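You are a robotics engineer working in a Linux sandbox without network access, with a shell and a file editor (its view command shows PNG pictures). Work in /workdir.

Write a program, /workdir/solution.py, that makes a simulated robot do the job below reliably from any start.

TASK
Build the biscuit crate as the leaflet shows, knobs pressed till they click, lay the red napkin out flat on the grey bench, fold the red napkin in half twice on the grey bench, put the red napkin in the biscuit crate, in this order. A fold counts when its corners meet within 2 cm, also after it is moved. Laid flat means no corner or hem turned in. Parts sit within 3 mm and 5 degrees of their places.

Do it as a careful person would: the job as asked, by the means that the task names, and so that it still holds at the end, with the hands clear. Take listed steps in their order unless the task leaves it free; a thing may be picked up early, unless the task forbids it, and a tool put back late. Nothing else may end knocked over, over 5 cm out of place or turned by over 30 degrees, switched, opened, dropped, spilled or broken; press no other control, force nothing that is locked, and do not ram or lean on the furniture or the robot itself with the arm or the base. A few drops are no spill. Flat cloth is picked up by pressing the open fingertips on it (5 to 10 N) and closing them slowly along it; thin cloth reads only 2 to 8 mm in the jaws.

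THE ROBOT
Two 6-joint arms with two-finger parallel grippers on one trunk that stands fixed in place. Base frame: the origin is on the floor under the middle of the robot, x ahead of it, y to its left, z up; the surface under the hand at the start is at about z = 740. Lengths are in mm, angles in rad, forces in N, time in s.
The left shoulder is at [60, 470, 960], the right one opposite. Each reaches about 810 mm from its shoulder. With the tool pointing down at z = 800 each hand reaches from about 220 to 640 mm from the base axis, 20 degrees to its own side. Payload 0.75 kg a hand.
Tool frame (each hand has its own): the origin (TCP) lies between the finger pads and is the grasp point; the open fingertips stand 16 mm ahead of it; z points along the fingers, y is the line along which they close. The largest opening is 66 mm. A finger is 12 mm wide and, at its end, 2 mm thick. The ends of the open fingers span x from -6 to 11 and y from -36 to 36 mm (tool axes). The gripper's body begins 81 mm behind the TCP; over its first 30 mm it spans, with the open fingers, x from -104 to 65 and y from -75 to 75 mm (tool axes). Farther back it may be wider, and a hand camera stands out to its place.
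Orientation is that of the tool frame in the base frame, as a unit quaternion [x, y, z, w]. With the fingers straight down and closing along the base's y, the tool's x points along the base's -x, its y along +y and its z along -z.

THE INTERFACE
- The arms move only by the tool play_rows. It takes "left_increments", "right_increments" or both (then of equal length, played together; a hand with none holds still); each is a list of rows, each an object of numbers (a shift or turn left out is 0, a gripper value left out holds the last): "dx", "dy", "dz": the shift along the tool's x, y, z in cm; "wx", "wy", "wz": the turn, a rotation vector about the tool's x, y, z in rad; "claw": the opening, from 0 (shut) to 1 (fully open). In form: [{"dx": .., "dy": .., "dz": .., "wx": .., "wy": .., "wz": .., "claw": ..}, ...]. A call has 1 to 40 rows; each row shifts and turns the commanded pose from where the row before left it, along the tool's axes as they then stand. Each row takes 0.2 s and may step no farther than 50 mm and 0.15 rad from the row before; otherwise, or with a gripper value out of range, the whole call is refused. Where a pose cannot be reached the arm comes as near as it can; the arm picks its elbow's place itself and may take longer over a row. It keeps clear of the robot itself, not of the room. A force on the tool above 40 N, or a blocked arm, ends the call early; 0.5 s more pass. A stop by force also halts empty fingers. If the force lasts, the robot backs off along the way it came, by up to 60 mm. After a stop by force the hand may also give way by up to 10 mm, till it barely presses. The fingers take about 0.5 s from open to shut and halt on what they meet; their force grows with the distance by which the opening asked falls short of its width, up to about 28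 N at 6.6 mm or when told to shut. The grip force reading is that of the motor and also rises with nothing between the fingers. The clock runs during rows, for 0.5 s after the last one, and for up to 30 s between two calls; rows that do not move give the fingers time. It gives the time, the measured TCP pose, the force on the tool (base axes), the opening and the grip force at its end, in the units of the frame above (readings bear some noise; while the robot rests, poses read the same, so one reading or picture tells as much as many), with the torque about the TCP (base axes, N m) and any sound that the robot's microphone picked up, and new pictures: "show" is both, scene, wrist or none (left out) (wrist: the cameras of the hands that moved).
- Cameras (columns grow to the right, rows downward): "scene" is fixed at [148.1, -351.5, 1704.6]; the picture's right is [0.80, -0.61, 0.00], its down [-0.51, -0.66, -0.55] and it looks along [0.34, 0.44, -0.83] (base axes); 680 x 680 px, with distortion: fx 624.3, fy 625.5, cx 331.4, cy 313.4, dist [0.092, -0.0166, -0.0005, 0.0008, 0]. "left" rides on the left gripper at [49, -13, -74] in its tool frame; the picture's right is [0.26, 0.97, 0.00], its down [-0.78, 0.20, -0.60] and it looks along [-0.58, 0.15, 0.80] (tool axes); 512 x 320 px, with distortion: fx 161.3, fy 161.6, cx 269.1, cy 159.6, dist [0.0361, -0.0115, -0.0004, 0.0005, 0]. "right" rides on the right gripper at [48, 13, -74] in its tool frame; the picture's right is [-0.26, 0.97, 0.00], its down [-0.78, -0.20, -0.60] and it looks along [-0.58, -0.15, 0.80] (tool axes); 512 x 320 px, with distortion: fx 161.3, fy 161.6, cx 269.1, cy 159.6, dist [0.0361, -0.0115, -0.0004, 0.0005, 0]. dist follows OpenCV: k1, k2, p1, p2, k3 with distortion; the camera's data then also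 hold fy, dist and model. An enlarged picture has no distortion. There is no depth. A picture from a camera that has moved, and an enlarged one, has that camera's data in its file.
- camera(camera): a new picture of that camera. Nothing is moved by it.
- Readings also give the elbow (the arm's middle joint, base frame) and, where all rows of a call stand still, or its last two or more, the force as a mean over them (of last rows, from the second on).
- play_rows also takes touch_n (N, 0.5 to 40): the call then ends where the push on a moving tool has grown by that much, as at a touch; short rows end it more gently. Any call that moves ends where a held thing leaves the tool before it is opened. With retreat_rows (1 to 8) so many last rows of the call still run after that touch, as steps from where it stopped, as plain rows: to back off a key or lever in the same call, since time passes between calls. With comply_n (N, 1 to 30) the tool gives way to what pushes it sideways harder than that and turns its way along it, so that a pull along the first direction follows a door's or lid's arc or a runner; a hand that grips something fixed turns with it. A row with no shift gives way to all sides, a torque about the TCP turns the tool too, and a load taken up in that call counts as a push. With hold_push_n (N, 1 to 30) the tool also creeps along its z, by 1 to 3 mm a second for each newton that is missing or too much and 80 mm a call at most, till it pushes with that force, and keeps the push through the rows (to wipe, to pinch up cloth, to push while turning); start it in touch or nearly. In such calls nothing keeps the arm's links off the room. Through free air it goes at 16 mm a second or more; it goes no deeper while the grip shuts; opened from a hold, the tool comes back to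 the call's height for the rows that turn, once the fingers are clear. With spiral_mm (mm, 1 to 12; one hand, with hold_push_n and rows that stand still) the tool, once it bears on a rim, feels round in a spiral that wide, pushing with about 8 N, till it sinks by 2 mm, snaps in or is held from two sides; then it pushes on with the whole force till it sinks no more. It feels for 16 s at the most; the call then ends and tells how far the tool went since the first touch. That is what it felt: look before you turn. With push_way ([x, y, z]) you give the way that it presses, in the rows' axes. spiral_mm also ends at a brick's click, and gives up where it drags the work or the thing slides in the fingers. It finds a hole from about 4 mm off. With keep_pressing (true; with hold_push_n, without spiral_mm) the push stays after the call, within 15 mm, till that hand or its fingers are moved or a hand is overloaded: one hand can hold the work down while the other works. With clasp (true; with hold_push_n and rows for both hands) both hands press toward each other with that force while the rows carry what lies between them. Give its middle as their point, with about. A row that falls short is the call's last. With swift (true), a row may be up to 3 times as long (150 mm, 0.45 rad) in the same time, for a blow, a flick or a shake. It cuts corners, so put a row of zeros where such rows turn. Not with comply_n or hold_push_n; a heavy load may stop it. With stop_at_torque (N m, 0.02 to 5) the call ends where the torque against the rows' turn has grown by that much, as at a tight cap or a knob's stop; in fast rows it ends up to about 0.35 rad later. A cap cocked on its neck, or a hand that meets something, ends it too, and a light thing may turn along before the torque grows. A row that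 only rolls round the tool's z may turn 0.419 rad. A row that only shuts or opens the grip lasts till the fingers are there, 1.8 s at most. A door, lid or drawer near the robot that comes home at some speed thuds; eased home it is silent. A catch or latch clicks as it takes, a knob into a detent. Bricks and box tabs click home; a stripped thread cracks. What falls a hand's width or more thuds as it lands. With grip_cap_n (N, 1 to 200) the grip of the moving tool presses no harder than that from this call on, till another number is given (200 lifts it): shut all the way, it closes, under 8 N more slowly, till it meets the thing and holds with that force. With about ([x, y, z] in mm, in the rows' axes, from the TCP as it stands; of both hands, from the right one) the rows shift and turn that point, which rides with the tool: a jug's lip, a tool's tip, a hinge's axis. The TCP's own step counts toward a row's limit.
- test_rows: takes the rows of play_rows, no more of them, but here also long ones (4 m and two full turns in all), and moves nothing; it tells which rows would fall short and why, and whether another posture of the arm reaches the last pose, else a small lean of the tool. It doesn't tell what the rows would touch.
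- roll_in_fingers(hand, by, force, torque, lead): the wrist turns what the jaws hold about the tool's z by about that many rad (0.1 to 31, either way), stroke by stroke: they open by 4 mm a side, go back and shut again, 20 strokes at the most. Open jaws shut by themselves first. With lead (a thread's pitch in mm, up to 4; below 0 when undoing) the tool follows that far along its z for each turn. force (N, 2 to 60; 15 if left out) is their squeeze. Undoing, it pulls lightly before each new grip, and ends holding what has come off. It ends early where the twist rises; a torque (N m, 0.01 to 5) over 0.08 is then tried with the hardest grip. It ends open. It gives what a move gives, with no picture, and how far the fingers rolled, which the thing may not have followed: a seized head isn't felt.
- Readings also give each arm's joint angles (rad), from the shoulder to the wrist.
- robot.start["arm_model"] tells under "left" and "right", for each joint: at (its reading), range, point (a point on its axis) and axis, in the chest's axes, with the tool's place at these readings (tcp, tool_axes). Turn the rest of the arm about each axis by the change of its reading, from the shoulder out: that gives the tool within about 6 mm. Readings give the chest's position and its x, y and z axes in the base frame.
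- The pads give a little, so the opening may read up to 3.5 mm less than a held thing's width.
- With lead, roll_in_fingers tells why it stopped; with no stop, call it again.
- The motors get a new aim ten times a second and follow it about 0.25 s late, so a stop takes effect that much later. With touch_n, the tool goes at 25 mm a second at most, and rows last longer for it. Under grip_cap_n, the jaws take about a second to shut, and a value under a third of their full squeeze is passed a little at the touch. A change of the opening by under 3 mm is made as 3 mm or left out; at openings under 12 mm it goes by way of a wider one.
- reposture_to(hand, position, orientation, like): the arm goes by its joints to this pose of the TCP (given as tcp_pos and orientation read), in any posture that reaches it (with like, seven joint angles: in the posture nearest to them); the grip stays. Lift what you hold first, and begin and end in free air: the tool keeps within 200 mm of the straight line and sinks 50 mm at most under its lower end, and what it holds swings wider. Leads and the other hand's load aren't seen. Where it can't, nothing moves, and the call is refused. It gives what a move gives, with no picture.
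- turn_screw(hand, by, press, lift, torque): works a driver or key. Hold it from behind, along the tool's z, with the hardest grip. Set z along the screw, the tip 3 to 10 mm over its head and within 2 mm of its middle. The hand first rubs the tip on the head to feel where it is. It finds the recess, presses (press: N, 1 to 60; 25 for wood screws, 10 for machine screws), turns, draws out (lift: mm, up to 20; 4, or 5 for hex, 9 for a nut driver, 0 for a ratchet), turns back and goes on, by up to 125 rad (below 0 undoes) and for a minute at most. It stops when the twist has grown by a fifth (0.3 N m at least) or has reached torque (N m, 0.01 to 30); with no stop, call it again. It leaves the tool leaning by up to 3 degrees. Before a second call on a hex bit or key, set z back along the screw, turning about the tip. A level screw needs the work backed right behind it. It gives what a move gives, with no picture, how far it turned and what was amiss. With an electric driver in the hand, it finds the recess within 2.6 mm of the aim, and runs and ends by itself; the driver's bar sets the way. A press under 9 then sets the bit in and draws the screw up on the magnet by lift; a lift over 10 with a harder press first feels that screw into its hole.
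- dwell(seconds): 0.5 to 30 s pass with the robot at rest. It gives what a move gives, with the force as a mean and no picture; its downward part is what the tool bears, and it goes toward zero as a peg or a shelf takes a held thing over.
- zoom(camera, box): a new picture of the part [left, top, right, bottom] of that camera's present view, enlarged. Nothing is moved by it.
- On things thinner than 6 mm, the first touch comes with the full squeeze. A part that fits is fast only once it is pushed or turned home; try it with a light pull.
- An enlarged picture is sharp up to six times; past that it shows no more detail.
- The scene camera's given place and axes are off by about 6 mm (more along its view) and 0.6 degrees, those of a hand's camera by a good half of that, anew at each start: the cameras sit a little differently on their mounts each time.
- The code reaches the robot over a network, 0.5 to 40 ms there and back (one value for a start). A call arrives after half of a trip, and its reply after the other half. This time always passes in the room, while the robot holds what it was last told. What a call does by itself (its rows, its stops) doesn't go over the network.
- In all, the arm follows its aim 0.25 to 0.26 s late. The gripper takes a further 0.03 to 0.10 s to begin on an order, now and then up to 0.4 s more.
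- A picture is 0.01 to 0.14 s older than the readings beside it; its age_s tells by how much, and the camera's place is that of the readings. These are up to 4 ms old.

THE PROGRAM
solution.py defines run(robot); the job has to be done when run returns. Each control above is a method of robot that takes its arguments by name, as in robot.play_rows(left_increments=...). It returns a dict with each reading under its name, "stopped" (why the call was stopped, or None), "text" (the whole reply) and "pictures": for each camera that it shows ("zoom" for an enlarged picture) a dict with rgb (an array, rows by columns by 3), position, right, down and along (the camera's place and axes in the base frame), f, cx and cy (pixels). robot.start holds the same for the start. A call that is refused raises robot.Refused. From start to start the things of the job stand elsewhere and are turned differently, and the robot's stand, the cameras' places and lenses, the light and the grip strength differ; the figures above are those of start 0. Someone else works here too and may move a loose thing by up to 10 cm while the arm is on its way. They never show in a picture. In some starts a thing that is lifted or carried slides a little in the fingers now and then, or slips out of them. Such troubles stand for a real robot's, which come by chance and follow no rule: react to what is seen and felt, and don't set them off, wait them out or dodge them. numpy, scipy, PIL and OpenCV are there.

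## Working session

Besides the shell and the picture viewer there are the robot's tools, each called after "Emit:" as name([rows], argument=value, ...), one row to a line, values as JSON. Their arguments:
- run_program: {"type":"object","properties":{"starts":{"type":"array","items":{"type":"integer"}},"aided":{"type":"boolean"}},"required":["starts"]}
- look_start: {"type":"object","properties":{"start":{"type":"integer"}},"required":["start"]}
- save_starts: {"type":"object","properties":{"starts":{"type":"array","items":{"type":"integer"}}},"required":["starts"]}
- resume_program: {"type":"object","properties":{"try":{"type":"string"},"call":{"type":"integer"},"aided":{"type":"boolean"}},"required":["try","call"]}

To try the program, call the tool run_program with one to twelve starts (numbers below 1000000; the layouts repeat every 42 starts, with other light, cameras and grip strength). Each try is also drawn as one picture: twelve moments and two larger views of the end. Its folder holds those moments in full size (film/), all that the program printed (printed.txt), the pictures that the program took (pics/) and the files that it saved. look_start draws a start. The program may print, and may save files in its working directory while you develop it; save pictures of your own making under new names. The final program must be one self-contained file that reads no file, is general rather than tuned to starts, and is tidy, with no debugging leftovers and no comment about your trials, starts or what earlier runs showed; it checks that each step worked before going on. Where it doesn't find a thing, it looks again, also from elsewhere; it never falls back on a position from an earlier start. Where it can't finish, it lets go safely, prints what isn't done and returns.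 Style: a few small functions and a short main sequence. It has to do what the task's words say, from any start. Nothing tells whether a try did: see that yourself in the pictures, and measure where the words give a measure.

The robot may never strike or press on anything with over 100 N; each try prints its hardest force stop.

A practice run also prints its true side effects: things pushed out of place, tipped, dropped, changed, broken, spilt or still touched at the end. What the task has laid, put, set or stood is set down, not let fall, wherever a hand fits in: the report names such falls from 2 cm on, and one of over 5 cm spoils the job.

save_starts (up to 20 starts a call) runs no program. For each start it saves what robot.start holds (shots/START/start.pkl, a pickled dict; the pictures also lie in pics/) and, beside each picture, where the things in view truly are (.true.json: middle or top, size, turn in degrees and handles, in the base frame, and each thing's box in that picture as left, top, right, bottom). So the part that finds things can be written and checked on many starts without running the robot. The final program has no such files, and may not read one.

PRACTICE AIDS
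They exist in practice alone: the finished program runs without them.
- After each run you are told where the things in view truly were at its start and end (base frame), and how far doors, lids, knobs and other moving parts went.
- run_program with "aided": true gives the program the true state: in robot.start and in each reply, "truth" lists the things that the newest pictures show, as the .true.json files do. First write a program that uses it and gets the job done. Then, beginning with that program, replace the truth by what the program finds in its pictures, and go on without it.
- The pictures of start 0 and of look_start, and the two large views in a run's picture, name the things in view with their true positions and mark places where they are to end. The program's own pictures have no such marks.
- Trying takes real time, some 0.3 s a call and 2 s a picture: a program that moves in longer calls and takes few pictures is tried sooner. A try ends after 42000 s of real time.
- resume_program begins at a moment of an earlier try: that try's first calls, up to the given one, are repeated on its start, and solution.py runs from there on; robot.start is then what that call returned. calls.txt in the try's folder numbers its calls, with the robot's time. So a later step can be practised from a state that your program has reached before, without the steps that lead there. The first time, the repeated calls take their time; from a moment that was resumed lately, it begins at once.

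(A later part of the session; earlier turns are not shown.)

```bash
cd /workdir && cmp solution.py tmp/final_keep.py && echo same; ls runs | tail -15; cat runs/174_start145/log.txt 2>/dev/null | cut -c1-220 | tail -90
```

```text
same
173_start135
173_start136
173_start137
174_start138
174_start139
174_start140
174_start141
174_start142
174_start143
174_start144
174_start145
174_start146
174_start147
174_start148
174_start149
 163 #161    misfit down [-1.9  0.9  1.5 -1.9 -0.3  0.6]
 167 #164 == part red -1 0
 167 #164 plan 0.32 0.00
 172 #168 take 0.86 [-0.3  1.4  0.  -0.  -0.   0.1]
 176 #170 shut l p [471.2 374.9 782.5] err [-1.8  0.8 -1.5] [-0.1  0.2 -0.1] F [ 1.2 -0.6  6.2] w 5.00
 178 #171    TRUTH red star side [475. 371. 798.]
 179 #172 lifted l p [471.5 374.2 930.6] err [-1.5  0.2  0.6] [ 0.   0.1 -0.3] F [-0.3  0.  -6.2] w 5.00
 187 #181   watch 0.51 0.68 part [-0.  -1.  -1.6 -0.   0.3 -0.3] base [-0.5 -0.5  0. ] err [-0.6 -1.  -0.6] F [-0.2 -2.1  3.6]
 187 #181    misfit 93.60 [ 1.5 -8.7 91.3  1.5 -9.3 91.6]
 193 #187   watch 0.59 0.73 part [-0.2  0.3 -0.4 -0.   0.1  0.1] base [ 0.1 -0.1 -0. ] err [-0.4  0.8 -0.4] F [-5.   9.  -0.7]
 193 #187    misfit 57.60 [-1.2 -0.6 56.9 -1.2 -1.  56.6]
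 204 #193   watch 0.60 0.71 part [-0.2 -0.7 -0.2 -2.4  0.1 -0.1] base [ 0.  -0.3  0.1] err [-0.9 -0.5  1.9] F [ 2.8 -6.  -4.5]
 204 #193    misfit in [ 0.8 -1.2 39.3  0.6 -0.8 49.4]
 210 #200   watch 0.49 0.68 part [ 0.  -0.6  0.5 -0.   0.  -0.1] base [-0.3 -0.1 -0. ] err [-0.7 -0.1 -0.3] F [-0.4 -0.3  3. ]
 210 #200    misfit 93.60 [  0.6  -9.   93.9   0.6 -10.   93.7]
 216 #206   watch 0.60 0.73 part [-0.1  0.2 -0.3 -0.1 -0.   0.1] base [ 0.1 -0.   0. ] err [-0.1  0.8  0.1] F [-4.7  8.6  0.3]
 216 #206    misfit 57.60 [-1.2 -0.3 57.6 -1.2 -0.4 57.2]
 226 #212   watch 0.60 0.70 part [-0.2  0.1 -0.2 -0.9  0.3 -0.1] base [-0.1 -0.2  0.2] err [ 0.  -0.9  3. ] F [ 2.5 -3.7 -2.8]
 226 #212    misfit in [ 0.1 -0.2 43.8  0.1  0.3 46.9]
 233 #219   watch 0.47 0.70 part [ 0.  -0.4  0.5  0.1  0.  -0.1] base [-0.4 -0.  -0. ] err [-0.2 -0.5  0.9] F [ 0.8 -1.7  3.8]
 233 #219    misfit 93.60 [ 0.7 -8.9 95.6  0.7 -9.  94.3]
 239 #225   watch 0.61 0.74 part [-0.1 -0.  -0.2 -0.2 -0.2  0.1] base [ 0.1 -0.1  0. ] err [-0.1  0.3  0.2] F [-5.4  8.5  0.6]
 239 #225    misfit 57.60 [-0.6 -0.7 58.  -0.6  0.  57.3]
 249 #231   watch 0.60 0.71 part [-0.1 -0.4 -0.1 -1.8  0.  -0. ] base [ 0.1 -0.5  0.2] err [ 0.3 -1.1  1.3] F [ 4.9 -7.2 -3.3]
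 249 #231    misfit in [ 0.9 -0.8 39.6  0.8  0.8 48. ]
 256 #238   watch 0.48 0.67 part [-0.  -0.2  0.5  0.1  0.1 -0.1] base [-0.  -0.1  0. ] err [ 0.5  0.6 -0.9] F [0.4 0.3 2.4]
 256 #238    misfit 93.60 [-0.4 -8.7 92.9 -0.4 -8.4 93.4]
 262 #244   watch 0.59 0.73 part [-0.  -0.  -0.4 -0.1 -0.2  0. ] base [-0.2 -0.   0. ] err [-1.9 -0.5  0.5] F [-5.3 10.2  1.4]
 262 #244    misfit 57.60 [ 0.4 -1.4 57.7  0.4 -2.1 57.7]
 272 #250   watch 0.61 0.70 part [-0.1 -0.2 -0.1 -1.8  0.  -0. ] base [ 0.2 -0.2  0.1] err [ 0.2 -0.7  0.7] F [ 4.6 -7.3 -2.9]
 272 #250    misfit in [ 0.6 -0.6 38.9  0.4  0.4 47.5]
 279 #257   watch 0.46 0.68 part [-0.  -0.2  0.5  0.1  0.  -0. ] base [-0.  -0.3 -0. ] err [ 0.2 -2.  -0.9] F [ 0.2 -0.3  2.4]
 279 #257    misfit 93.60 [ 1.9 -9.  93.4  1.9 -8.6 93. ]
 285 #263   watch 0.62 0.70 part [-0.1 -0.2 -0.4 -0.1 -0.1 -0. ] base [-0.1 -0.1  0. ] err [-0.8  0.2 -0.4] F [-5.3  8.3  0.7]
 285 #263    misfit 57.60 [-0.1 -1.2 56.3 -0.1 -0.1 57.2]
 295 #269   watch 0.61 0.70 part [-0.  -0.2 -0.  -1.5 -0.1  0.2] base [-0.1 -0.3  0.2] err [-0.7  0.8  0.2] F [  6.  -11.5  -3.8]
 295 #269    misfit in [-1.5 -0.8 40.4 -1.5 -0.7 45.3]
 300 #274    best fit [0.08, 0.11, 0.05, 0.06, 0.04, 0.08, 0.08, 0.04, 0.05, 0.04, 0.07, 0.07, 0.06, 0.07, 0.04]
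 300 #274   watch 0.07 0.71 part [ 0.   0.1 -0.  -0.4 -0.  -0. ] base [ 0. -0.  0.] err [-0.1 -5.5 19. ] F [-6.3  6.6 26.2]
 300 #274    misfit down [ 5.8  0.7 11.6  5.7 -0.4 18.2]
 310 #281    best fit [0.04, 0.06, 0.06, 0.01, 0.01, 0.06, 0.01, 0.03, 0.03, 0.02, 0.03, 0.03, 0.02, 0.03, 0.03]
 310 #281   watch 0.02 0.67 part [ 0.2  2.3  0.5 -0.3  0.  -0.2] base [-0.  0. -0.] err [-0.6 -1.6  1.7] F [ 0.7 -1.2  3.1]
 310 #281    misfit 93.60 [ 0.5 -9.6 94.6  0.5 -8.4 97. ]
 318 #287    best fit [0.11, 0.08, 0.08, 0.05, 0.03, 0.1, 0.08, 0.05, 0.03, 0.04, 0.05, 0.07, 0.04, 0.19, 0.04]
 318 #287   watch 0.11 0.72 part [ 0.   1.8  0.5 -1.6  0.1  0.3] base [ 0.1  0.  -0. ] err [ 2.5 -0.   0.3] F [-5.4  9.3  0.1]
 318 #287    misfit 57.60 [-1.5  1.6 55.4 -1.6  2.4 61.6]
 330 #293    best fit [0.12, 0.09, 0.07, 0.05, 0.04, 0.12, 0.06, 0.07, 0.12, 0.03, 0.09, 0.07, 0.06, 0.06, 0.03]
 330 #293   watch 0.14 0.72 part [ 0.1  0.4 -0.2 -0.1  0.1 -0. ] base [ 0.  0. -0.] err [-0.6  1.8 -3.6] F [ 0.9 -1.   1.5]
 330 #293    misfit in [-2.1 -0.5 39.3 -2.1 -0.7 38.3]
 337 #298    best fit [0.09, 0.1, 0.05, 0.05, 0.03, 0.06, 0.11, 0.05, 0.07, 0.03, 0.08, 0.07, 0.08, 0.04, 0.03]
 337 #298   watch 0.08 0.75 part [ 0.2  1.6  0.2 -0.   0.1 -0.1] base [ 0.  0. -0.] err [ 0.2 -2.  15.7] F [-3.2  5.7 24.2]
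 337 #298    misfit down [ 0.6  0.8 10.3  0.6  0.6 13.3]
 347 #305    best fit [0.06, 0.07, 0.03, 0.05, 0.01, 0.05, 0.04, 0.02, 0.04, 0.02, 0.02, 0.03, 0.03, 0.01, 0.03]
 347 #305   watch 0.04 0.68 part [-0.   1.3  1.9  2.8  0.   0.2] base [-0.1  0.1 -0. ] err [-1.5 -0.3 -1.2] F [-1.2  2.9  2.2]
 347 #305    misfit 93.60 [  0.9 -11.9 100.7   0.6  -8.3  88. ]
 355 #311    best fit [0.1, 0.12, 0.05, 0.09, 0.02, 0.05, 0.1, 0.04, 0.05, 0.02, 0.06, 0.06, 0.04, 0.19, 0.03]
 355 #311   watch 0.09 0.72 part [-0.   0.5  1.6  0.4  0.   0. ] base [-0.  0.  0.] err [0.7 0.6 0.9] F [-4.9  9.5  2. ]
 355 #311    misfit 57.60 [-1.3  1.1 61.3 -1.3  0.6 58.9]
 367 #317    best fit [0.1, 0.11, 0.05, 0.1, 0.03, 0.08, 0.1, 0.05, 0.13, 0.02, 0.04, 0.05, 0.05, 0.07, 0.03]
 367 #317   watch 0.10 0.73 part [ 0.1  0.7  0.6 -0.1  0.1 -0.1] base [-0.1  0.   0. ] err [ 0.3 -0.6  0.6] F [  5.9 -12.6  -3.7]
 367 #317    misfit in [ 0.2  0.6 43.1  0.2  0.9 44.5]
 374 #319 RETRY <lambda> a part has slipped out of the fingers
 386 #330    best fit [0.0, 0.0, 0.0, 0.0, 0.0, 0.0]
 386 #330 find part 0.00 [470.3 372.7 748. ] [ 0. -0.  1.]
 389 #334    best fit [0.86]
 389 #334 find part 0.86 [296.4  79.3 759.8] [0.  0.1 1. ]
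 389 #334 plan 0.15 0.00
 393 #338 take 0.29 [-5.8 -0.2  0.  -0.  -0.  -0.4]
 395 #339    STOP play_rows stopped in row 5 (left hand): the force on the tool passed its limit at 60 N (the readings are from after the stop); the commanded pose is now the mea
 396 #340 shut l p [298.8  80.4 852.4] err [-0.4  1.1 -4.6] [ 0.6  0.2 -0. ] F [-1.3  2.3  3.1] w 0.00
 399 #342 lifted l p [298.5  79.8 925.1] err [-0.7  0.5 -4.9] [ 0.3  0.4 -0.1] F [-0.8  0.7 -5.7] w 0.00
 400 #343 RETRY <lambda> a part has slipped out of the fingers
 408 #352    best fit [0.0, 0.0, 0.0, 0.0, 0.0, 0.0]
 408 #352 find part 0.00 [470.3 372.7 748. ] [ 0. -0.  1.]
 411 #356    best fit [0.84]
 411 #356 find part 0.84 [295.6  78.8 759.3] [0.1 0.1 1. ]
 411 #356 plan 0.17 0.00
 415 #360 take 0.00 [ 0.  0.  0.  0.  0. -0.]
 415 #360 RETRY <lambda> a side or a rail is not where it was
 423 #369    best fit [0.0, 0.0, 0.0, 0.0, 0.0, 0.0]
 423 #369 find part 0.00 [470.3 372.7 748. ] [ 0. -0.  1.]
 426 #373    best fit [0.84]
 426 #373 find part 0.84 [296.3  79.4 759.6] [0.  0.1 1. ]
 426 #373 plan 0.15 0.00
 430 #377 take 0.26 [-6.3 -0.2  0.2 -0.  -0.  -0.2]
 432 #378    STOP play_rows stopped in row 6 (left hand): the force on the tool passed its limit at 54 N (the readings are from after the stop); the commanded pose is now the mea
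 433 #379 shut l p [298.9  79.5 853.1] err [-0.2  0.8 -3.5] [0.6 0.1 0. ] F [ 1.1 -1.2  3.6] w 0.00
 436 #381 lifted l p [298.3  77.8 926.9] err [-0.8 -0.9 -3.1] [ 0.3  0.2 -0. ] F [-1.   0.7 -6.4] w 0.00
 437 #382 RETRY <lambda> a part has slipped out of the fingers
 437 #382 FAILED a part has slipped out of the fingers
```

```bash
cd /workdir && cat lib/j_crate.py
```

```text
# ---------------------------------------------------------------- sides and rails

CRATE_AT = frame([398, 72, BENCH], turn(Z, -3))      # where the left arm reaches all of the crate
CARRY = BENCH + 165                                  # with the tool this high, what it carries clears the crate


def strain(q):
    """How awkward a posture is: near a joint's end, with the elbow stretched, or with the wrist straight."""
    room = np.minimum(q - LIMITS[:, 0], LIMITS[:, 1] - q)
    straight = np.interp(abs(q[4]), [0, 0.25, 0.5], [20, 1.5, 0])
    return 10 * np.maximum(0.25 - room, 0).sum() + 3 * max(1.0 - q[2], 0) + straight + 0.5 * (q[4] < 0) + 0.1 * abs(q[5])


def column(arm, T, top):
    """The strain of going straight down to T from the height top, and the posture up there."""
    start = arm.posture(T)
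    postures = None if start is None else arm.postures(line(T, shifted(T, (top - T[2, 3]) * Z), step=45), start)
    return (np.inf, None) if postures is None else (max(map(strain, [start] + postures)), postures[-1])


def swing_over(arm, T, top):
    q = column(arm, T, top)[1]
    if q is None:
        raise Failed(f"the {arm.side} arm cannot reach {T[:3, 3].round()}")
    arm.swing(shifted(T, (top - T[2, 3]) * Z), q)


def grip_height(part):
    return 32.0 if part.shape is RAIL else part.shape.corners[:, 2].max() - 14


def wall_holds(part):
    """The ways to hold a side or a rail in its middle, leaning along it, each with a cost."""
    return [((lean / 18) ** 2, frame(grip_height(part) * Z, turn(Y, lean) @ pointing_down(flip)) @ frame(-3 * X))
            for flip in (0, 180) for lean in range(-40, 41, 5)]


def cheapest(arm, ways):
    """Of ways (cost, tool pose at the start, at the end, ...), the one that is easiest for the arm."""
    def effort(way):
        (a, first), (b, last) = (column(arm, T, max(CARRY, T[2, 3] + 50)) for T in way[1:3])
        return way[0] + a + b + (0.3 * np.abs(first - last).max() if np.isfinite(a + b) else 0)
    cost, best = min(((effort(way), way) for way in ways), key=lambda pair: pair[0])
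    log('plan', cost, best[0])
    if not np.isfinite(cost):
        raise Failed(f"a part of the crate is out of the {arm.side} arm's reach")
    return best


def watch_from(cell, bearing, off=25.0):
    """Turns a hand's camera on the crate: the left one from the left, else the right one."""
    cell.watcher = cell.left if bearing > 0 else cell.right
    middle = cell.base.T[:3, 3] + 40 * Z
    views = (400, bearing, 36), (450, bearing, 55), (560, bearing, 40), (620, heading(cell.watcher.shoulder - middle), 36)
    poses = [aimed(cell.watcher, middle, *view, off=off) for view in views]
    cell.watcher.swing(next((T for T in poses if cell.watcher.posture(T) is not None), poses[0]))


def best_fit(cell, views, part, starts, shift, tilt, enough=1.0):
    """Fits a part from each of some poses till one fit is good enough, and keeps the best. The first pose is the likeliest."""
    fits = []
    for T in starts:
        part.expect(T, shift, tilt)
        cell.place_crate(cell.base.T)
        cell.fit([(picture, Guess(eye.T, None, 0.7, 0.12)) for picture, eye in views], [part], (14,) + NEAR)
        fits.append((part.share, part.T))
        if part.share > enough:
            break
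    log('   best fit', [round(f[0], 2) for f in fits])
    share, part.T = max(fits, key=lambda pair: pair[0] - 0.1 * (np.linalg.norm((pair[1] - starts[0])[:2, 3]) > 8))
    return share


def find_crate(cell):
    """Checks that the crate is where it was, and looks for it if it is not."""
    base, arm = cell.base, cell.watcher
    for attempt in range(4):
        before, views = base.T, cell.views([base.corners], cell.arms if attempt > 1 else [arm], scene=attempt > 0)
        starts = [shifted(before, step) for step in block((0, -14, 14), (0, -14, 14), [0])]
        share = best_fit(cell, views, base, starts, (8, 8, 0), (0, 0, 3), 0.6)
        log('crate', attempt, share, deg(gap(before, base.T))[[0, 1, 5]])
        if share > 0.4 - 0.04 * attempt:
            return cell.place_crate(base.T)
        cell.place_crate(before)
        picture, eye = (arm.camera.shoot(), arm.eye(arm.joints)) if attempt == 1 else (cell.scene.shoot(), cell.scene_eye)
        search(picture, eye, [base, *cell.built], 140, range(-45, 45, 3))
    raise Failed("the crate is not to be seen")


def crate_holds(cell):
    """Where the crate, as far as it is built, can be held to draw it along."""
    if not cell.built:
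        return [(0, frame([-PITCH, y, 45], pointing_down(yaw))) for y in (-PITCH, PITCH) for yaw in (0, 90, -90)]
    tops = {tuple(place[:2, 3]): (part, place) for part, place in cell.built.items() if part.shape is not KNOB}
    return [(cost, place @ hold) for part, place in tops.values() for cost, hold in wall_holds(part)]


def move_crate(cell, arm, goal, within):
    """Draws the crate over the bench while the other hand watches, going past the goal by as much as it lags."""
    base, bearing = cell.base, -110 if arm is cell.left else 100
    arrived = lambda: np.all(np.abs(gap(base.T, goal)[[0, 1, 5]]) < [within, within, within / 90])
    park(arm)
    watch_from(cell, bearing)
    find_crate(cell)
    for _ in range(5):
        log('move', deg(gap(base.T, goal))[[0, 1, 5]])
        if arrived():
            return
        hold = cheapest(arm, [(cost, base.T @ hold, goal @ hold, hold) for cost, hold in crate_holds(cell)])[3]
        swing_over(arm, base.T @ hold, CARRY + 15)
        arm.move(shifted(base.T @ hold, 60 * Z), width=46, rest=1)
        before = base.T
        find_crate(cell)
        if np.linalg.norm(gap(before, base.T)[:3]) < 8:
            arm.move(base.T @ hold, step=8, rest=1)
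            arm.grip(0, 4)
            rep(arm, 'post')
            for _ in range(4):
                if arrived() or arm.width < 3:
                    break
                start, step = arm.goal @ inv(hold), gap(base.T, goal) * [1, 1, 0, 0, 0, 1]
                arm.play([T @ hold for T in line(start, nudged(start, step), step=np.clip(np.linalg.norm(step) / 30, 5, 10))])
                cell.place_crate(frame((arm.pose @ inv(hold))[:3, 3] * [1, 1, 0] + BENCH * Z, goal[:3, :3]))
                if np.linalg.norm(step) > 150:
                    watch_from(cell, bearing)
                find_crate(cell)
                log('  dragged', deg(gap(base.T, goal))[[0, 1, 5]], arm.force)
            arm.relax()
            arm.grip(46)
        arm.rise(CARRY + 15)
        find_crate(cell)
    raise Failed("the crate does not come to where it is needed")


def keep_in_reach(cell):
    """Draws the crate back if it has been moved."""
    if np.any(np.abs(gap(cell.base.T, CRATE_AT)[[0, 1, 5]]) > [30, 30, 0.25]):
        move_crate(cell, cell.left, CRATE_AT, 9)


def take_part(cell, part, hold, opening):
    """Lifts a side or a rail off the board. Gives the tool's pose on it."""
    arm = cell.left
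    swing_over(arm, part.T @ hold, CARRY)
    arm.move(shifted(part.T @ hold, 60 * Z), width=opening, rest=1)
    arm.settle()
    part.expect(part.T, (3, 3, 0), (0.2, 0, 1))
    views = cell.views([part.corners], [arm], scene=False)
    cell.fit(views, [part])
    draw('take', views, [part], cell.things)
    log('take', part.share, deg(gap(part.prior, part.T)))
    if part.share < 0.2:
        part.T = part.prior
        raise Failed("a side or a rail is not where it was")
    arm.move(shifted(part.T @ hold, 40 * Z), part.T @ hold, step=8, rest=1)
    arm.grip(0, 4)
    rep(arm, 'shut')
    hold = inv(part.T) @ arm.pose
    hold[1, 3] = 0
    arm.rise(arm.goal[2, 3] + 25, 6)
    arm.rise(CARRY + 25)
    rep(arm, 'lifted')
    check_grip(arm)
    return hold


def check_grip(arm):
    arm.read(arm.robot.dwell(seconds=0.5))
    if arm.width < 2.5:
        raise Failed("a part has slipped out of the fingers")


def find_part(cell, part, places):
    """Looks for a side or a rail that has been moved or has fallen: at each of some places, and then round them."""
    arm, alike = cell.left, [thing for thing in cell.things if thing is not part and thing.shape.colour == part.shape.colour]
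    for T, wide in [(T, wide) for wide in (False, True) for T in places]:
        arm.swing(aimed(arm, T[:3, 3], 330, heading(arm.shoulder - T[:3, 3]), 62))
        arm.grip(OPENING, 1)
        views, starts = cell.views([T[:3, 3] + block(*[np.multiply([-1, 1], 140 + 90 * wide)] * 2, [20])], [arm]), []
        for tilt in (0, 30, -30) + (90, -90) * wide:
            part.T = T @ frame(R=turn(X, tilt))
            if wide:
                search(views[1][0], views[1][1].T, [part], 130, range(-90, 90, 5), alike)
            starts += [part.T] + [part.T @ frame(20 * Z, turn(Y, slant)) for slant in (-11, 0, 11) if not wide and not tilt]
        share = best_fit(cell, views, part, starts, 8, (12, 4, 4), 0.55)
        draw('find', views, [part], cell.things)
        log('find part', share, part.T[:3, 3], part.T[:3, 2])
        if share > 0.3:
            return
    raise Failed("a side or a rail is not to be seen")


def watch_part(cell, part, hold):
    """Looks at the part in the left hand and at the crate. Gives the tool's pose on the part."""
    arm, base = cell.left, cell.base
    check_grip(arm)
    part.T = arm.pose @ inv(hold)
    ends = [apply(part.T, block([x - 25, x + 25], [-20, 20], [-50, 40])) for x in (-105, 105)]
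    views = cell.views(ends + [np.vstack([part.corners, base.corners])], [cell.right], scene=False)
    fit_both = lambda: cell.fit(views, [part.expect(part.T, (4, 1, 4), (0.7, 3, 0.7)), base.expect(base.T, (3, 3, 0), (0, 0, 1))])
    fit_both()
    if part.share < 0.4:                 # it may have slid in the fingers
        slides = [frame(hold[:3, 3] - down * Z, turn(Y, twist)) @ frame(-hold[:3, 3]) for down in (0, 12, 22) for twist in (0, -12, 12, -24, 24)]
        if best_fit(cell, views, part, [part.prior @ slide for slide in slides], (6, 1, 6), (0.7, 5, 0.7), 0.5) < 0.2:
            part.T = arm.pose @ inv(hold)
        fit_both()
    cell.place_crate(base.T)
    if base.share < 0.25:
        find_crate(cell)
    draw('watch', views, [part, base], cell.things)
    log('  watch', part.share, base.share, 'part', deg(gap(part.prior, part.T)), 'base', deg(gap(base.prior, base.T))[[0, 1, 5]], 'err', gap(arm.goal, arm.pose)[:3], 'F', arm.force)
    return inv(part.T) @ arm.pose


def misfit(part, seat):
    """How far each end of a side or a rail is from its place, in the place's axes."""
    ends = np.array([-PITCH * X, PITCH * X])
    return apply(inv(seat) @ part.T, ends) - ends


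def feel_down(arm, T):
    """Goes slowly down to T in small circles, turning to and fro about the upright."""
    way = gap(T, arm.goal)
    steps = [k * way + np.r_[1.5 * level(720 * k), 0, 0, 0.022 * np.sin(7 * np.pi * k)] for k in np.linspace(1, 0, 32)]
    arm.play([nudged(T, step) for step in steps] + [T, T])


def fit_part(cell, part, place, bearing):
    """Takes a side or a rail from the board and lowers it into its place (given in the base's frame)."""
    arm = cell.left
    opening, entry = (28, PEG_TOP - POST_TOP) if part.shape is RAIL else (20, POST_TOP - FLOOR)
    places = (place, place @ frame(R=turn(Z, 180)))
    if part.T[2, 2] < 0.7:
        raise Failed("a side or a rail has fallen over")
    keep_in_reach(cell)
    hold, place = cheapest(arm, [(cost, part.T @ hold, cell.base.T @ p @ hold, hold, p) for cost, hold in wall_holds(part) for p in places])[3:]
    hold = take_part(cell, part, hold, opening)
    watch_from(cell, bearing)
    beside = 9 * unit(place[:3, 3] * [1, 1, 0]) * (part.shape is not RAIL)    # a side comes down clear of the pegs
    over = lambda up, aside=0: cell.base.T @ shifted(place, up * Z + aside) @ hold
    highest = lambda: misfit(part, cell.base.T @ place)[:, 2].max()
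    pegs = PEG_TOP - place[2, 3]
    swing_over(arm, over(0), max(CARRY, over(pegs + 35)[2, 3]))
    for _ in range(8):
        for stops, step in (([(pegs + 30, beside), (pegs + 24, beside)], 8), ([(pegs + 19, beside), (entry + 9, beside), (entry + 7, 0)], 4)):
            arm.move(*[over(*stop) for stop in stops], step=step, rest=1)
            arm.settle()
            hold = watch_part(cell, part, hold)
            log('   misfit', stops[-1][0], misfit(part, cell.base.T @ place).ravel())
        arm.move(over(entry + 4), over(entry + 2), step=2, rest=1)
        feel_down(arm, over(entry - 8))
        hold = watch_part(cell, part, hold)
        log('   misfit in', misfit(part, cell.base.T @ place).ravel())
        if highest() <= entry - 4.5:
            arm.move(over(entry - 13), over(-4), step=4, rest=2)
            hold = watch_part(cell, part, hold)
            log('   misfit down', misfit(part, cell.base.T @ place).ravel())
            if highest() < 2.5:
                break
        arm.rise(over(pegs + 35)[2, 3], 6)
    else:
        raise Failed("a side or a rail does not go into its place")
    arm.relax(1)
    arm.grip(opening + 4)
    arm.rise(CARRY)
    cell.built[part] = place
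    cell.place_crate(cell.base.T)


def build_walls(cell, parts):
    green, cream, red, other_green, rail, other_rail = parts
    for part, x, y in ((cream, 1, 0), (red, -1, 0), (green, 0, 1), (other_green, 0, -1), (rail, 0, 1), (other_rail, 0, -1)):
        log('== part', part.shape.colour, x, y)
        place = frame([x * PITCH, y * PITCH, POST_TOP if part.shape is RAIL else FLOOR], turn(Z, 90 * x))
        haunts = part.T, cell.base.T @ place
        persist(cell, lambda _: fit_part(cell, part, place, -70 if x < 0 else -110), 4, lambda _: find_part(cell, part, haunts))
```

```bash
cd /workdir && ls runs/174_start145 runs/174_start145/film; ls runs/174_start145/pics | tail -90 | tr '\n' ' '; cat runs/174_start145/printed.txt | tail; sed -n 1,200p runs/174_start145/log.txt | cut -c1-200 | head -70; cat exp/short.py; cat mk.sh; grep -n "cost\|bearings" lib/k_knobs.py lib/o_fold.py lib/n_flat.py lib/m_hold.py lib/l_napkin.py lib/i_find.py lib/p_main.py | grep "log(\|rep(\|draw("
```

```text
runs/174_start145:
calls.txt
film
film.png
h0092_look.jpg
log.txt
pics
printed.txt
solution.py
v0005_survey.jpg
v0087_look.jpg
v0087_look.pkl
v0092_look.pkl
v0112_look.jpg
v0112_look.pkl
v0131_take.jpg
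v0144_watch.jpg
v0150_watch.jpg
v0156_watch.jpg
v0161_watch.jpg
v0168_take.jpg
v0181_watch.jpg
v0187_watch.jpg
v0193_watch.jpg
v0200_watch.jpg
v0206_watch.jpg
v0212_watch.jpg
v0219_watch.jpg
v0225_watch.jpg
v0231_watch.jpg
v0238_watch.jpg
v0244_watch.jpg
v0250_watch.jpg
v0257_watch.jpg
v0263_watch.jpg
v0269_watch.jpg
v0274_watch.jpg
v0281_watch.jpg
v0287_watch.jpg
v0293_watch.jpg
v0298_watch.jpg
v0305_watch.jpg
v0311_watch.jpg
v0317_watch.jpg
v0330_find.jpg
v0334_find.jpg
v0338_take.jpg
v0352_find.jpg
v0356_find.jpg
v0360_take.jpg
v0369_find.jpg
v0373_find.jpg
v0377_take.jpg

runs/174_start145/film:
00_0s.png
01_22s.png
02_44s.png
03_66s.png
04_90s.png
05_108s.png
06_139s.png
07_176s.png
08_225s.png
09_287s.png
10_366s.png
11_443s.png
293_zoom.json 293_zoom.png 294_zoom.json 294_zoom.png 295_zoom.json 295_zoom.png 300_zoom.json 300_zoom.png 301_zoom.json 301_zoom.png 302_zoom.json 302_zoom.png 305_zoom.json 305_zoom.png 306_zoom.json 306_zoom.png 307_zoom.json 307_zoom.png 313_zoom.json 313_zoom.png 314_zoom.json 314_zoom.png 315_zoom.json 315_zoom.png 319_zoom.json 319_zoom.png 320_zoom.json 320_zoom.png 321_zoom.json 321_zoom.png 326_zoom.json 326_zoom.png 327_zoom.json 327_zoom.png 328_zoom.json 328_zoom.png 331_zoom.json 331_zoom.png 332_zoom.json 332_zoom.png 333_zoom.json 333_zoom.png 339_zoom.json 339_zoom.png 340_zoom.json 340_zoom.png 341_zoom.json 341_zoom.png 345_zoom.json 345_zoom.png 346_zoom.json 346_zoom.png 347_zoom.json 347_zoom.png 352_zoom.json 352_zoom.png 353_zoom.json 353_zoom.png 354_zoom.json 354_zoom.png 367_zoom.json 367_zoom.png 368_zoom.json 368_zoom.png 371_zoom.json 371_zoom.png 372_zoom.json 372_zoom.png 376_zoom.json 376_zoom.png 390_zoom.json 390_zoom.png 391_zoom.json 391_zoom.png 394_zoom.json 394_zoom.png 395_zoom.json 395_zoom.png 399_zoom.json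 399_zoom.png 407_zoom.json 407_zoom.png 408_zoom.json 408_zoom.png 411_zoom.json 411_zoom.png 412_zoom.json 412_zoom.png 417_zoom.json 417_zoom.png Not done: a part has slipped out of the fingers.
   4 #5 survey [419.4 108.2 740. ] [0.87, 0.96, 0.98, 0.95, 0.97, 0.84, 0.81, 0.0] [-7.7 -1.2 10.  -0.5 -0.7  0.5]
   9 #12 cal left 769 905 [-0.7 -0.6 -0.7] [ 0.1 -0.3 -0.2]
  12 #19 cal left 885 1047 [1.6 1.  0.7] [-0.2  0.3 -0.1]
  16 #26 cal left 815 1029 [ 1.1  0.7 -0.4] [-0.1  0.1 -0.1]
  20 #33 cal left 888 1071 [-0.1  0.3 -0.3] [-0.  0. -0.]
  23 #40 cal left 996 1179 [-0.   0.3 -0.7] [-0. -0. -0.]
  27 #47 cal left 599 720 [ 1.7 -0.8  1.3] [ 0.2  0.3 -0. ]
  30 #54 cal left 642 852 [ 0.2 -1.4  1. ] [0.2 0.1 0.1]
  30 #54 errors [ 1.1  0.  -0.3 -1.3  1.8 -3.9] [-0.  -0.  -1.5 -0.3 -0.3  0.9]
  36 #62 cal right 700 920 [-0.1 -0.3 -0.2] [ 0.1 -0.   0. ]
  39 #69 cal right 956 1088 [ 0.8 -1.3 -2.2] [0.3 0.2 0.1]
  44 #76 cal right 1003 1245 [-1.   0.2 -0.3] [ 0.  -0.1 -0. ]
  48 #83 cal right 746 992 [ 0.5 -0.7 -0.6] [ 0.2  0.1 -0. ]
  48 #83 errors [ 0.5  0.1  0.2 -0.  -1.7 -3.7] [ 0.  -1.1  0.2  4.1  0.  -6.5]
  55 #89    NAP aside [[373, -277, 741], [326, -197, 741], [430, -178, 741], [474, -373, 742]] 0.29 807.00
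  55 #89 in lane 28820.25 30741.75
  55 #89 take best 0.29 right (array([ 456.6, -353.6,  741. ]), 51.999999999948)
  55 #89   plan right 0.10 [ 461.6 -347.3  742.    -0.    -0.   -38. ] 1
  61 #92   edges (array([ 456.6, -353.6,  741. ]), 51.999999999948) [ 457.  -353.3  741. ]
  61 #92   plan right 0.10 [ 461.9 -346.9  742.    -0.    -0.   -38. ] 1
  74 #98   straddle [-1.9  1.1  0.   2.1]
  77 #99    STOP play_rows stopped in row 8 (right hand): the held thing left the tool; the commanded pose is now the measured one
  79 #101    STOP play_rows stopped in row 1 (right hand): the held thing left the tool; the commanded pose is now the measured one
  79 #101    jaws stopped 2.00 [2.3]
  80 #102   clamp [(2.3, 2.0)]
  82 #103   SCOOPED 30.00 [2.3] [2.3] [2.7]
  90 #105    NAP hung [[635, -198, 882], [620, -235, 753], [665, -203, 900], [640, -221, 1192]] 0.14 1203.00
 108 #114    NAP aside [[611, -296, 742], [624, -239, 741], [678, -310, 741], [618, -428, 748]] 0.23 785.00
 108 #114 in lane 0.00 25130.25
 110 #116    best fit [0.8]
 110 #116 crate 0 0.80 [1.2 1.9 0.1]
 110 #116 move [-38.9 -35.5  12.2]
 110 #116 plan 0.24 0
 113 #119    best fit [0.82]
 113 #119 crate 0 0.82 [-0.5 -1.9 -0. ]
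 117 #121 post l p [355.8 246.1 785.3] err [ 0.3 -0.6  0.3] [-0.1 -0.2 -0.1] F [ 3.  -0.8 11.6] w 21.40
 119 #122    TRUTH crate base [403.  72. 779.]
 119 #123    best fit [0.73]
 119 #123 crate 0 0.73 [0.7 0.6 1.6]
 119 #123   dragged [-4.5 -3.7 -1.6] [ 4.7 -3.3 -9. ]
 124 #127    best fit [0.81]
 124 #127 crate 0 0.81 [-0.5 -0.1  0.1]
 124 #127 move [-4.  -3.5 -1.7]
 124 #127 == part cream 1 0
 124 #127 plan 2.61 1.23
 128 #131 take 0.86 [ 0.3  1.5  0.  -0.  -0.   0.1]
 132 #133 shut l p [473.5 339.8 803.9] err [-0.4  0.5 -1.1] [-0.2 -0.1 -0.2] F [ 4.1 -1.8  7.7] w 5.30
 135 #135 lifted l p [473.6 339.5 929.5] err [-0.3  0.3 -0.5] [-0.2  0.  -0.2] F [-1.3 -0.3 -6.5] w 5.30
 142 #144   watch 0.82 0.85 part [ 0.4  0.9 -1.3  0.  -0.6  0.1] base [-0.3 -0.1 -0. ] err [-0.6 -0.  -4.3] F [-0.5  1.4  4.1]
 142 #144    misfit 93.60 [ 1.3 -9.3 87.1  1.3 -8.4 88.8]
 148 #150   watch 0.81 0.83 part [ 0.1 -0.3  0.4  0.  -0.1 -0. ] base [ 0.2  0.1 -0. ] err [-0.2  0.2  0.6] F [ 16.9 -12.2  -1.7]
 148 #150    misfit 57.60 [-0.1  0.2 58.4 -0.1  0.4 58.8]
 158 #156   watch 0.75 0.82 part [-0.2 -0.9 -0.1 -0.5  0.5 -0.1] base [0.8 0.4 0.1] err [ 0.7 -0.2 -0.7] F [11.9 -9.1 -4. ]
 158 #156    misfit in [-1.7  1.  42.7 -1.7  0.2 40.9]
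 162 #157    TRUTH cream arched side [518.  68. 786.]
 163 #161   watch 0.61 0.78 part [-0.   0.1  0.6  0.1 -0.2 -0.1] base [ 0.3  0.  -0. ] err [ 0.1 -1.7  4.5] F [ 6.7 -2.6 12.5]
 163 #161    misfit down [-1.9  0.9  1.5 -1.9 -0.3  0.6]
 167 #164 == part red -1 0
 167 #164 plan 0.32 0.00
 172 #168 take 0.86 [-0.3  1.4  0.  -0.  -0.   0.1]
 176 #170 shut l p [471.2 374.9 782.5] err [-1.8  0.8 -1.5] [-0.1  0.2 -0.1] F [ 1.2 -0.6  6.2] w 5.00
 178 #171    TRUTH red star side [475. 371. 798.]
 179 #172 lifted l p [471.5 374.2 930.6] err [-1.5  0.2  0.6] [ 0.   0.1 -0.3] F [-0.3  0.  -6.2] w 5.00
 187 #181   watch 0.51 0.68 part [-0.  -1.  -1.6 -0.   0.3 -0.3] base [-0.5 -0.5  0. ] err [-0.6 -1.  -0.6] F [-0.2 -2.1  3.6]
 187 #181    misfit 93.60 [ 1.5 -8.7 91.3  1.5 -9.3 91.6]
 193 #187   watch 0.59 0.73 part [-0.2  0.3 -0.4 -0.   0.1  0.1] base [ 0.1 -0.1 -0. ] err [-0.4  0.8 -0.4] F [-5.   9.  -0.7]
 193 #187    misfit 57.60 [-1.2 -0.6 56.9 -1.2 -1.  56.6]
 204 #193   watch 0.60 0.71 part [-0.2 -0.7 -0.2 -2.4  0.1 -0.1] base [ 0.  -0.3  0.1] err [-0.9 -0.5  1.9] F [ 2.8 -6.  -4.5]
 204 #193    misfit in [ 0.8 -1.2 39.3  0.6 -0.8 49.4]
 210 #200   watch 0.49 0.68 part [ 0.  -0.6  0.5 -0.   0.  -0.1] base [-0.3 -0.1 -0. ] err [-0.7 -0.1 -0.3] F [-0.4 -0.3  3. ]


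PEEK[0] = False
Cell.has_time = lambda self, overtime=0.0: max(arm.clock for arm in self.arms) < 1750 + 0.5 * overtime
#!/bin/bash
# usage: mk.sh exp-file
cd /workdir; cat lib/[a-z]_*.py lib/dev.py "$@" > solution.py; python3 -c "import ast;ast.parse(open('solution.py').read())"
lib/k_knobs.py:242:    log('press plan', cost, arm.side, pose[:3, 2], pose[:3, 1])
lib/k_knobs.py:307:        log('plan rest', tilt, cost)
lib/k_knobs.py:318:    log('plan', cost)
lib/n_flat.py:24:    log('take best', cost, arm and arm.side, hem)
lib/n_flat.py:181:    log('take hem', cost, by_corners, holds, inners, [round(o[0], 1) for o in offers], [(round(d, 2), T[:2, 3].round()) for d, T in corners])
lib/m_hold.py:219:        log('  plan', arm.side, cost, stance, arm.inner)
```

```bash
cd /workdir && R=runs/174_start145; python3 show.py 330 $R/v0187_watch.jpg $R/v0193_watch.jpg $R/v0269_watch.jpg $R/v0274_watch.jpg $R/v0281_watch.jpg; python3 -c "
from PIL import Image
print(Image.open('tmp/m.jpg').size, Image.open('$R/v0193_watch.jpg').size)"; sed -n 225,245p lib/k_knobs.py; sed -n 298,320p lib/k_knobs.py; sed -n 180,200p $R/calls.txt | cut -c1-160
```

```text
(1400, 1650)
(1400, 1650) (1920, 400)
    return False


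def press_ways(cell, knob):
    """The ways to set the tips of the nearly shut fingers on top of a knob: cost, arm and tool pose."""
    hand, room_over = hand_points(4), relief([thing for thing in cell.things if thing is not knob])
    for lean, flip, spin in itertools.product(range(0, 41, 4), (0, 180), range(0, 360, 15)):
        R = turn(Z, spin) @ turn(Y, lean) @ pointing_down(flip)
        pose = frame(apply(knob.T, 28 * Z), R) @ frame([np.clip(25 * R[2, 0], -4.5, 4.5) - 3.75, 0, -TIP - 1])
        if room_over(apply(pose, hand)) > 8:
            for arm in cell.arms:
                yield (lean / 10) ** 2 + column(arm, pose, CARRY)[0] + 1.5 * (arm is cell.right), arm, pose


def press_knob(cell, knob):
    """Presses a knob that sits on its peg, harder and harder. Gives whether it was seen there, and whether it clicked."""
    _, arm, pose = min(press_ways(cell, knob), key=lambda way: way[0] + cell.chance.uniform(0, 0.2))
    log('press plan', cost, arm.side, pose[:3, 2], pose[:3, 1])
    clicks = arm.clicks
    if arm is cell.right:
        park(cell.left)
    arm.rise(CARRY, 15)


def shift_knob(cell, knob, takes, places):
    """Lays a knob that cannot be taken for a peg on the empty board, where it can: on its side if possible, else as it lies now."""
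    spots = [apply(cell.rack.T, [-85, y, 22]) for y in (17.5, -25, 55)]
    spot = next((spot for spot in spots if all(np.linalg.norm((spot - place)[:2]) > 38 for place in places)), spots[0])
    for tilt in (82, tilt_of(knob.T)):
        cost, pose, hold, seat = plan_knob(cell, takes, [knob_at(spot + 7 * (tilt < 45) * Z, tilt, toward) for toward in (90, 180, 270)])
        log('plan rest', tilt, cost)
        if cost < 8.5:
            break
    if cost < np.inf and take_knob(cell, knob, pose):
        lay_knob(cell, seat @ hold)


def fit_knob(cell, knob, places, pegs):
    """Brings a knob on to one of the pegs, or to a better place for that. True if it is on."""
    takes = knob_takes(cell, knob, places)
    cost, pose, hold, seat = plan_knob(cell, takes, [cell.base.T @ peg for peg in pegs])
    log('plan', cost)
    if cost > 8.5:
        if (knob.T - cell.base.T)[1, 3] < PITCH + (50 if cost < np.inf else 110):
180 187.5 s zoom
181 187.6 s zoom
182 191.1 s play_rows
183 192.1 s dwell
184 193.2 s dwell
185 193.2 s zoom
186 193.2 s zoom
187 193.3 s zoom
188 195.0 s play_rows
189 202.5 s play_rows
190 203.5 s dwell
191 203.5 s zoom
192 203.6 s zoom
193 203.6 s zoom
194 206.8 s play_rows
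195 208.1 s play_rows
196 209.2 s dwell
197 210.2 s dwell
198 210.2 s zoom
199 210.3 s zoom
200 210.3 s zoom
```

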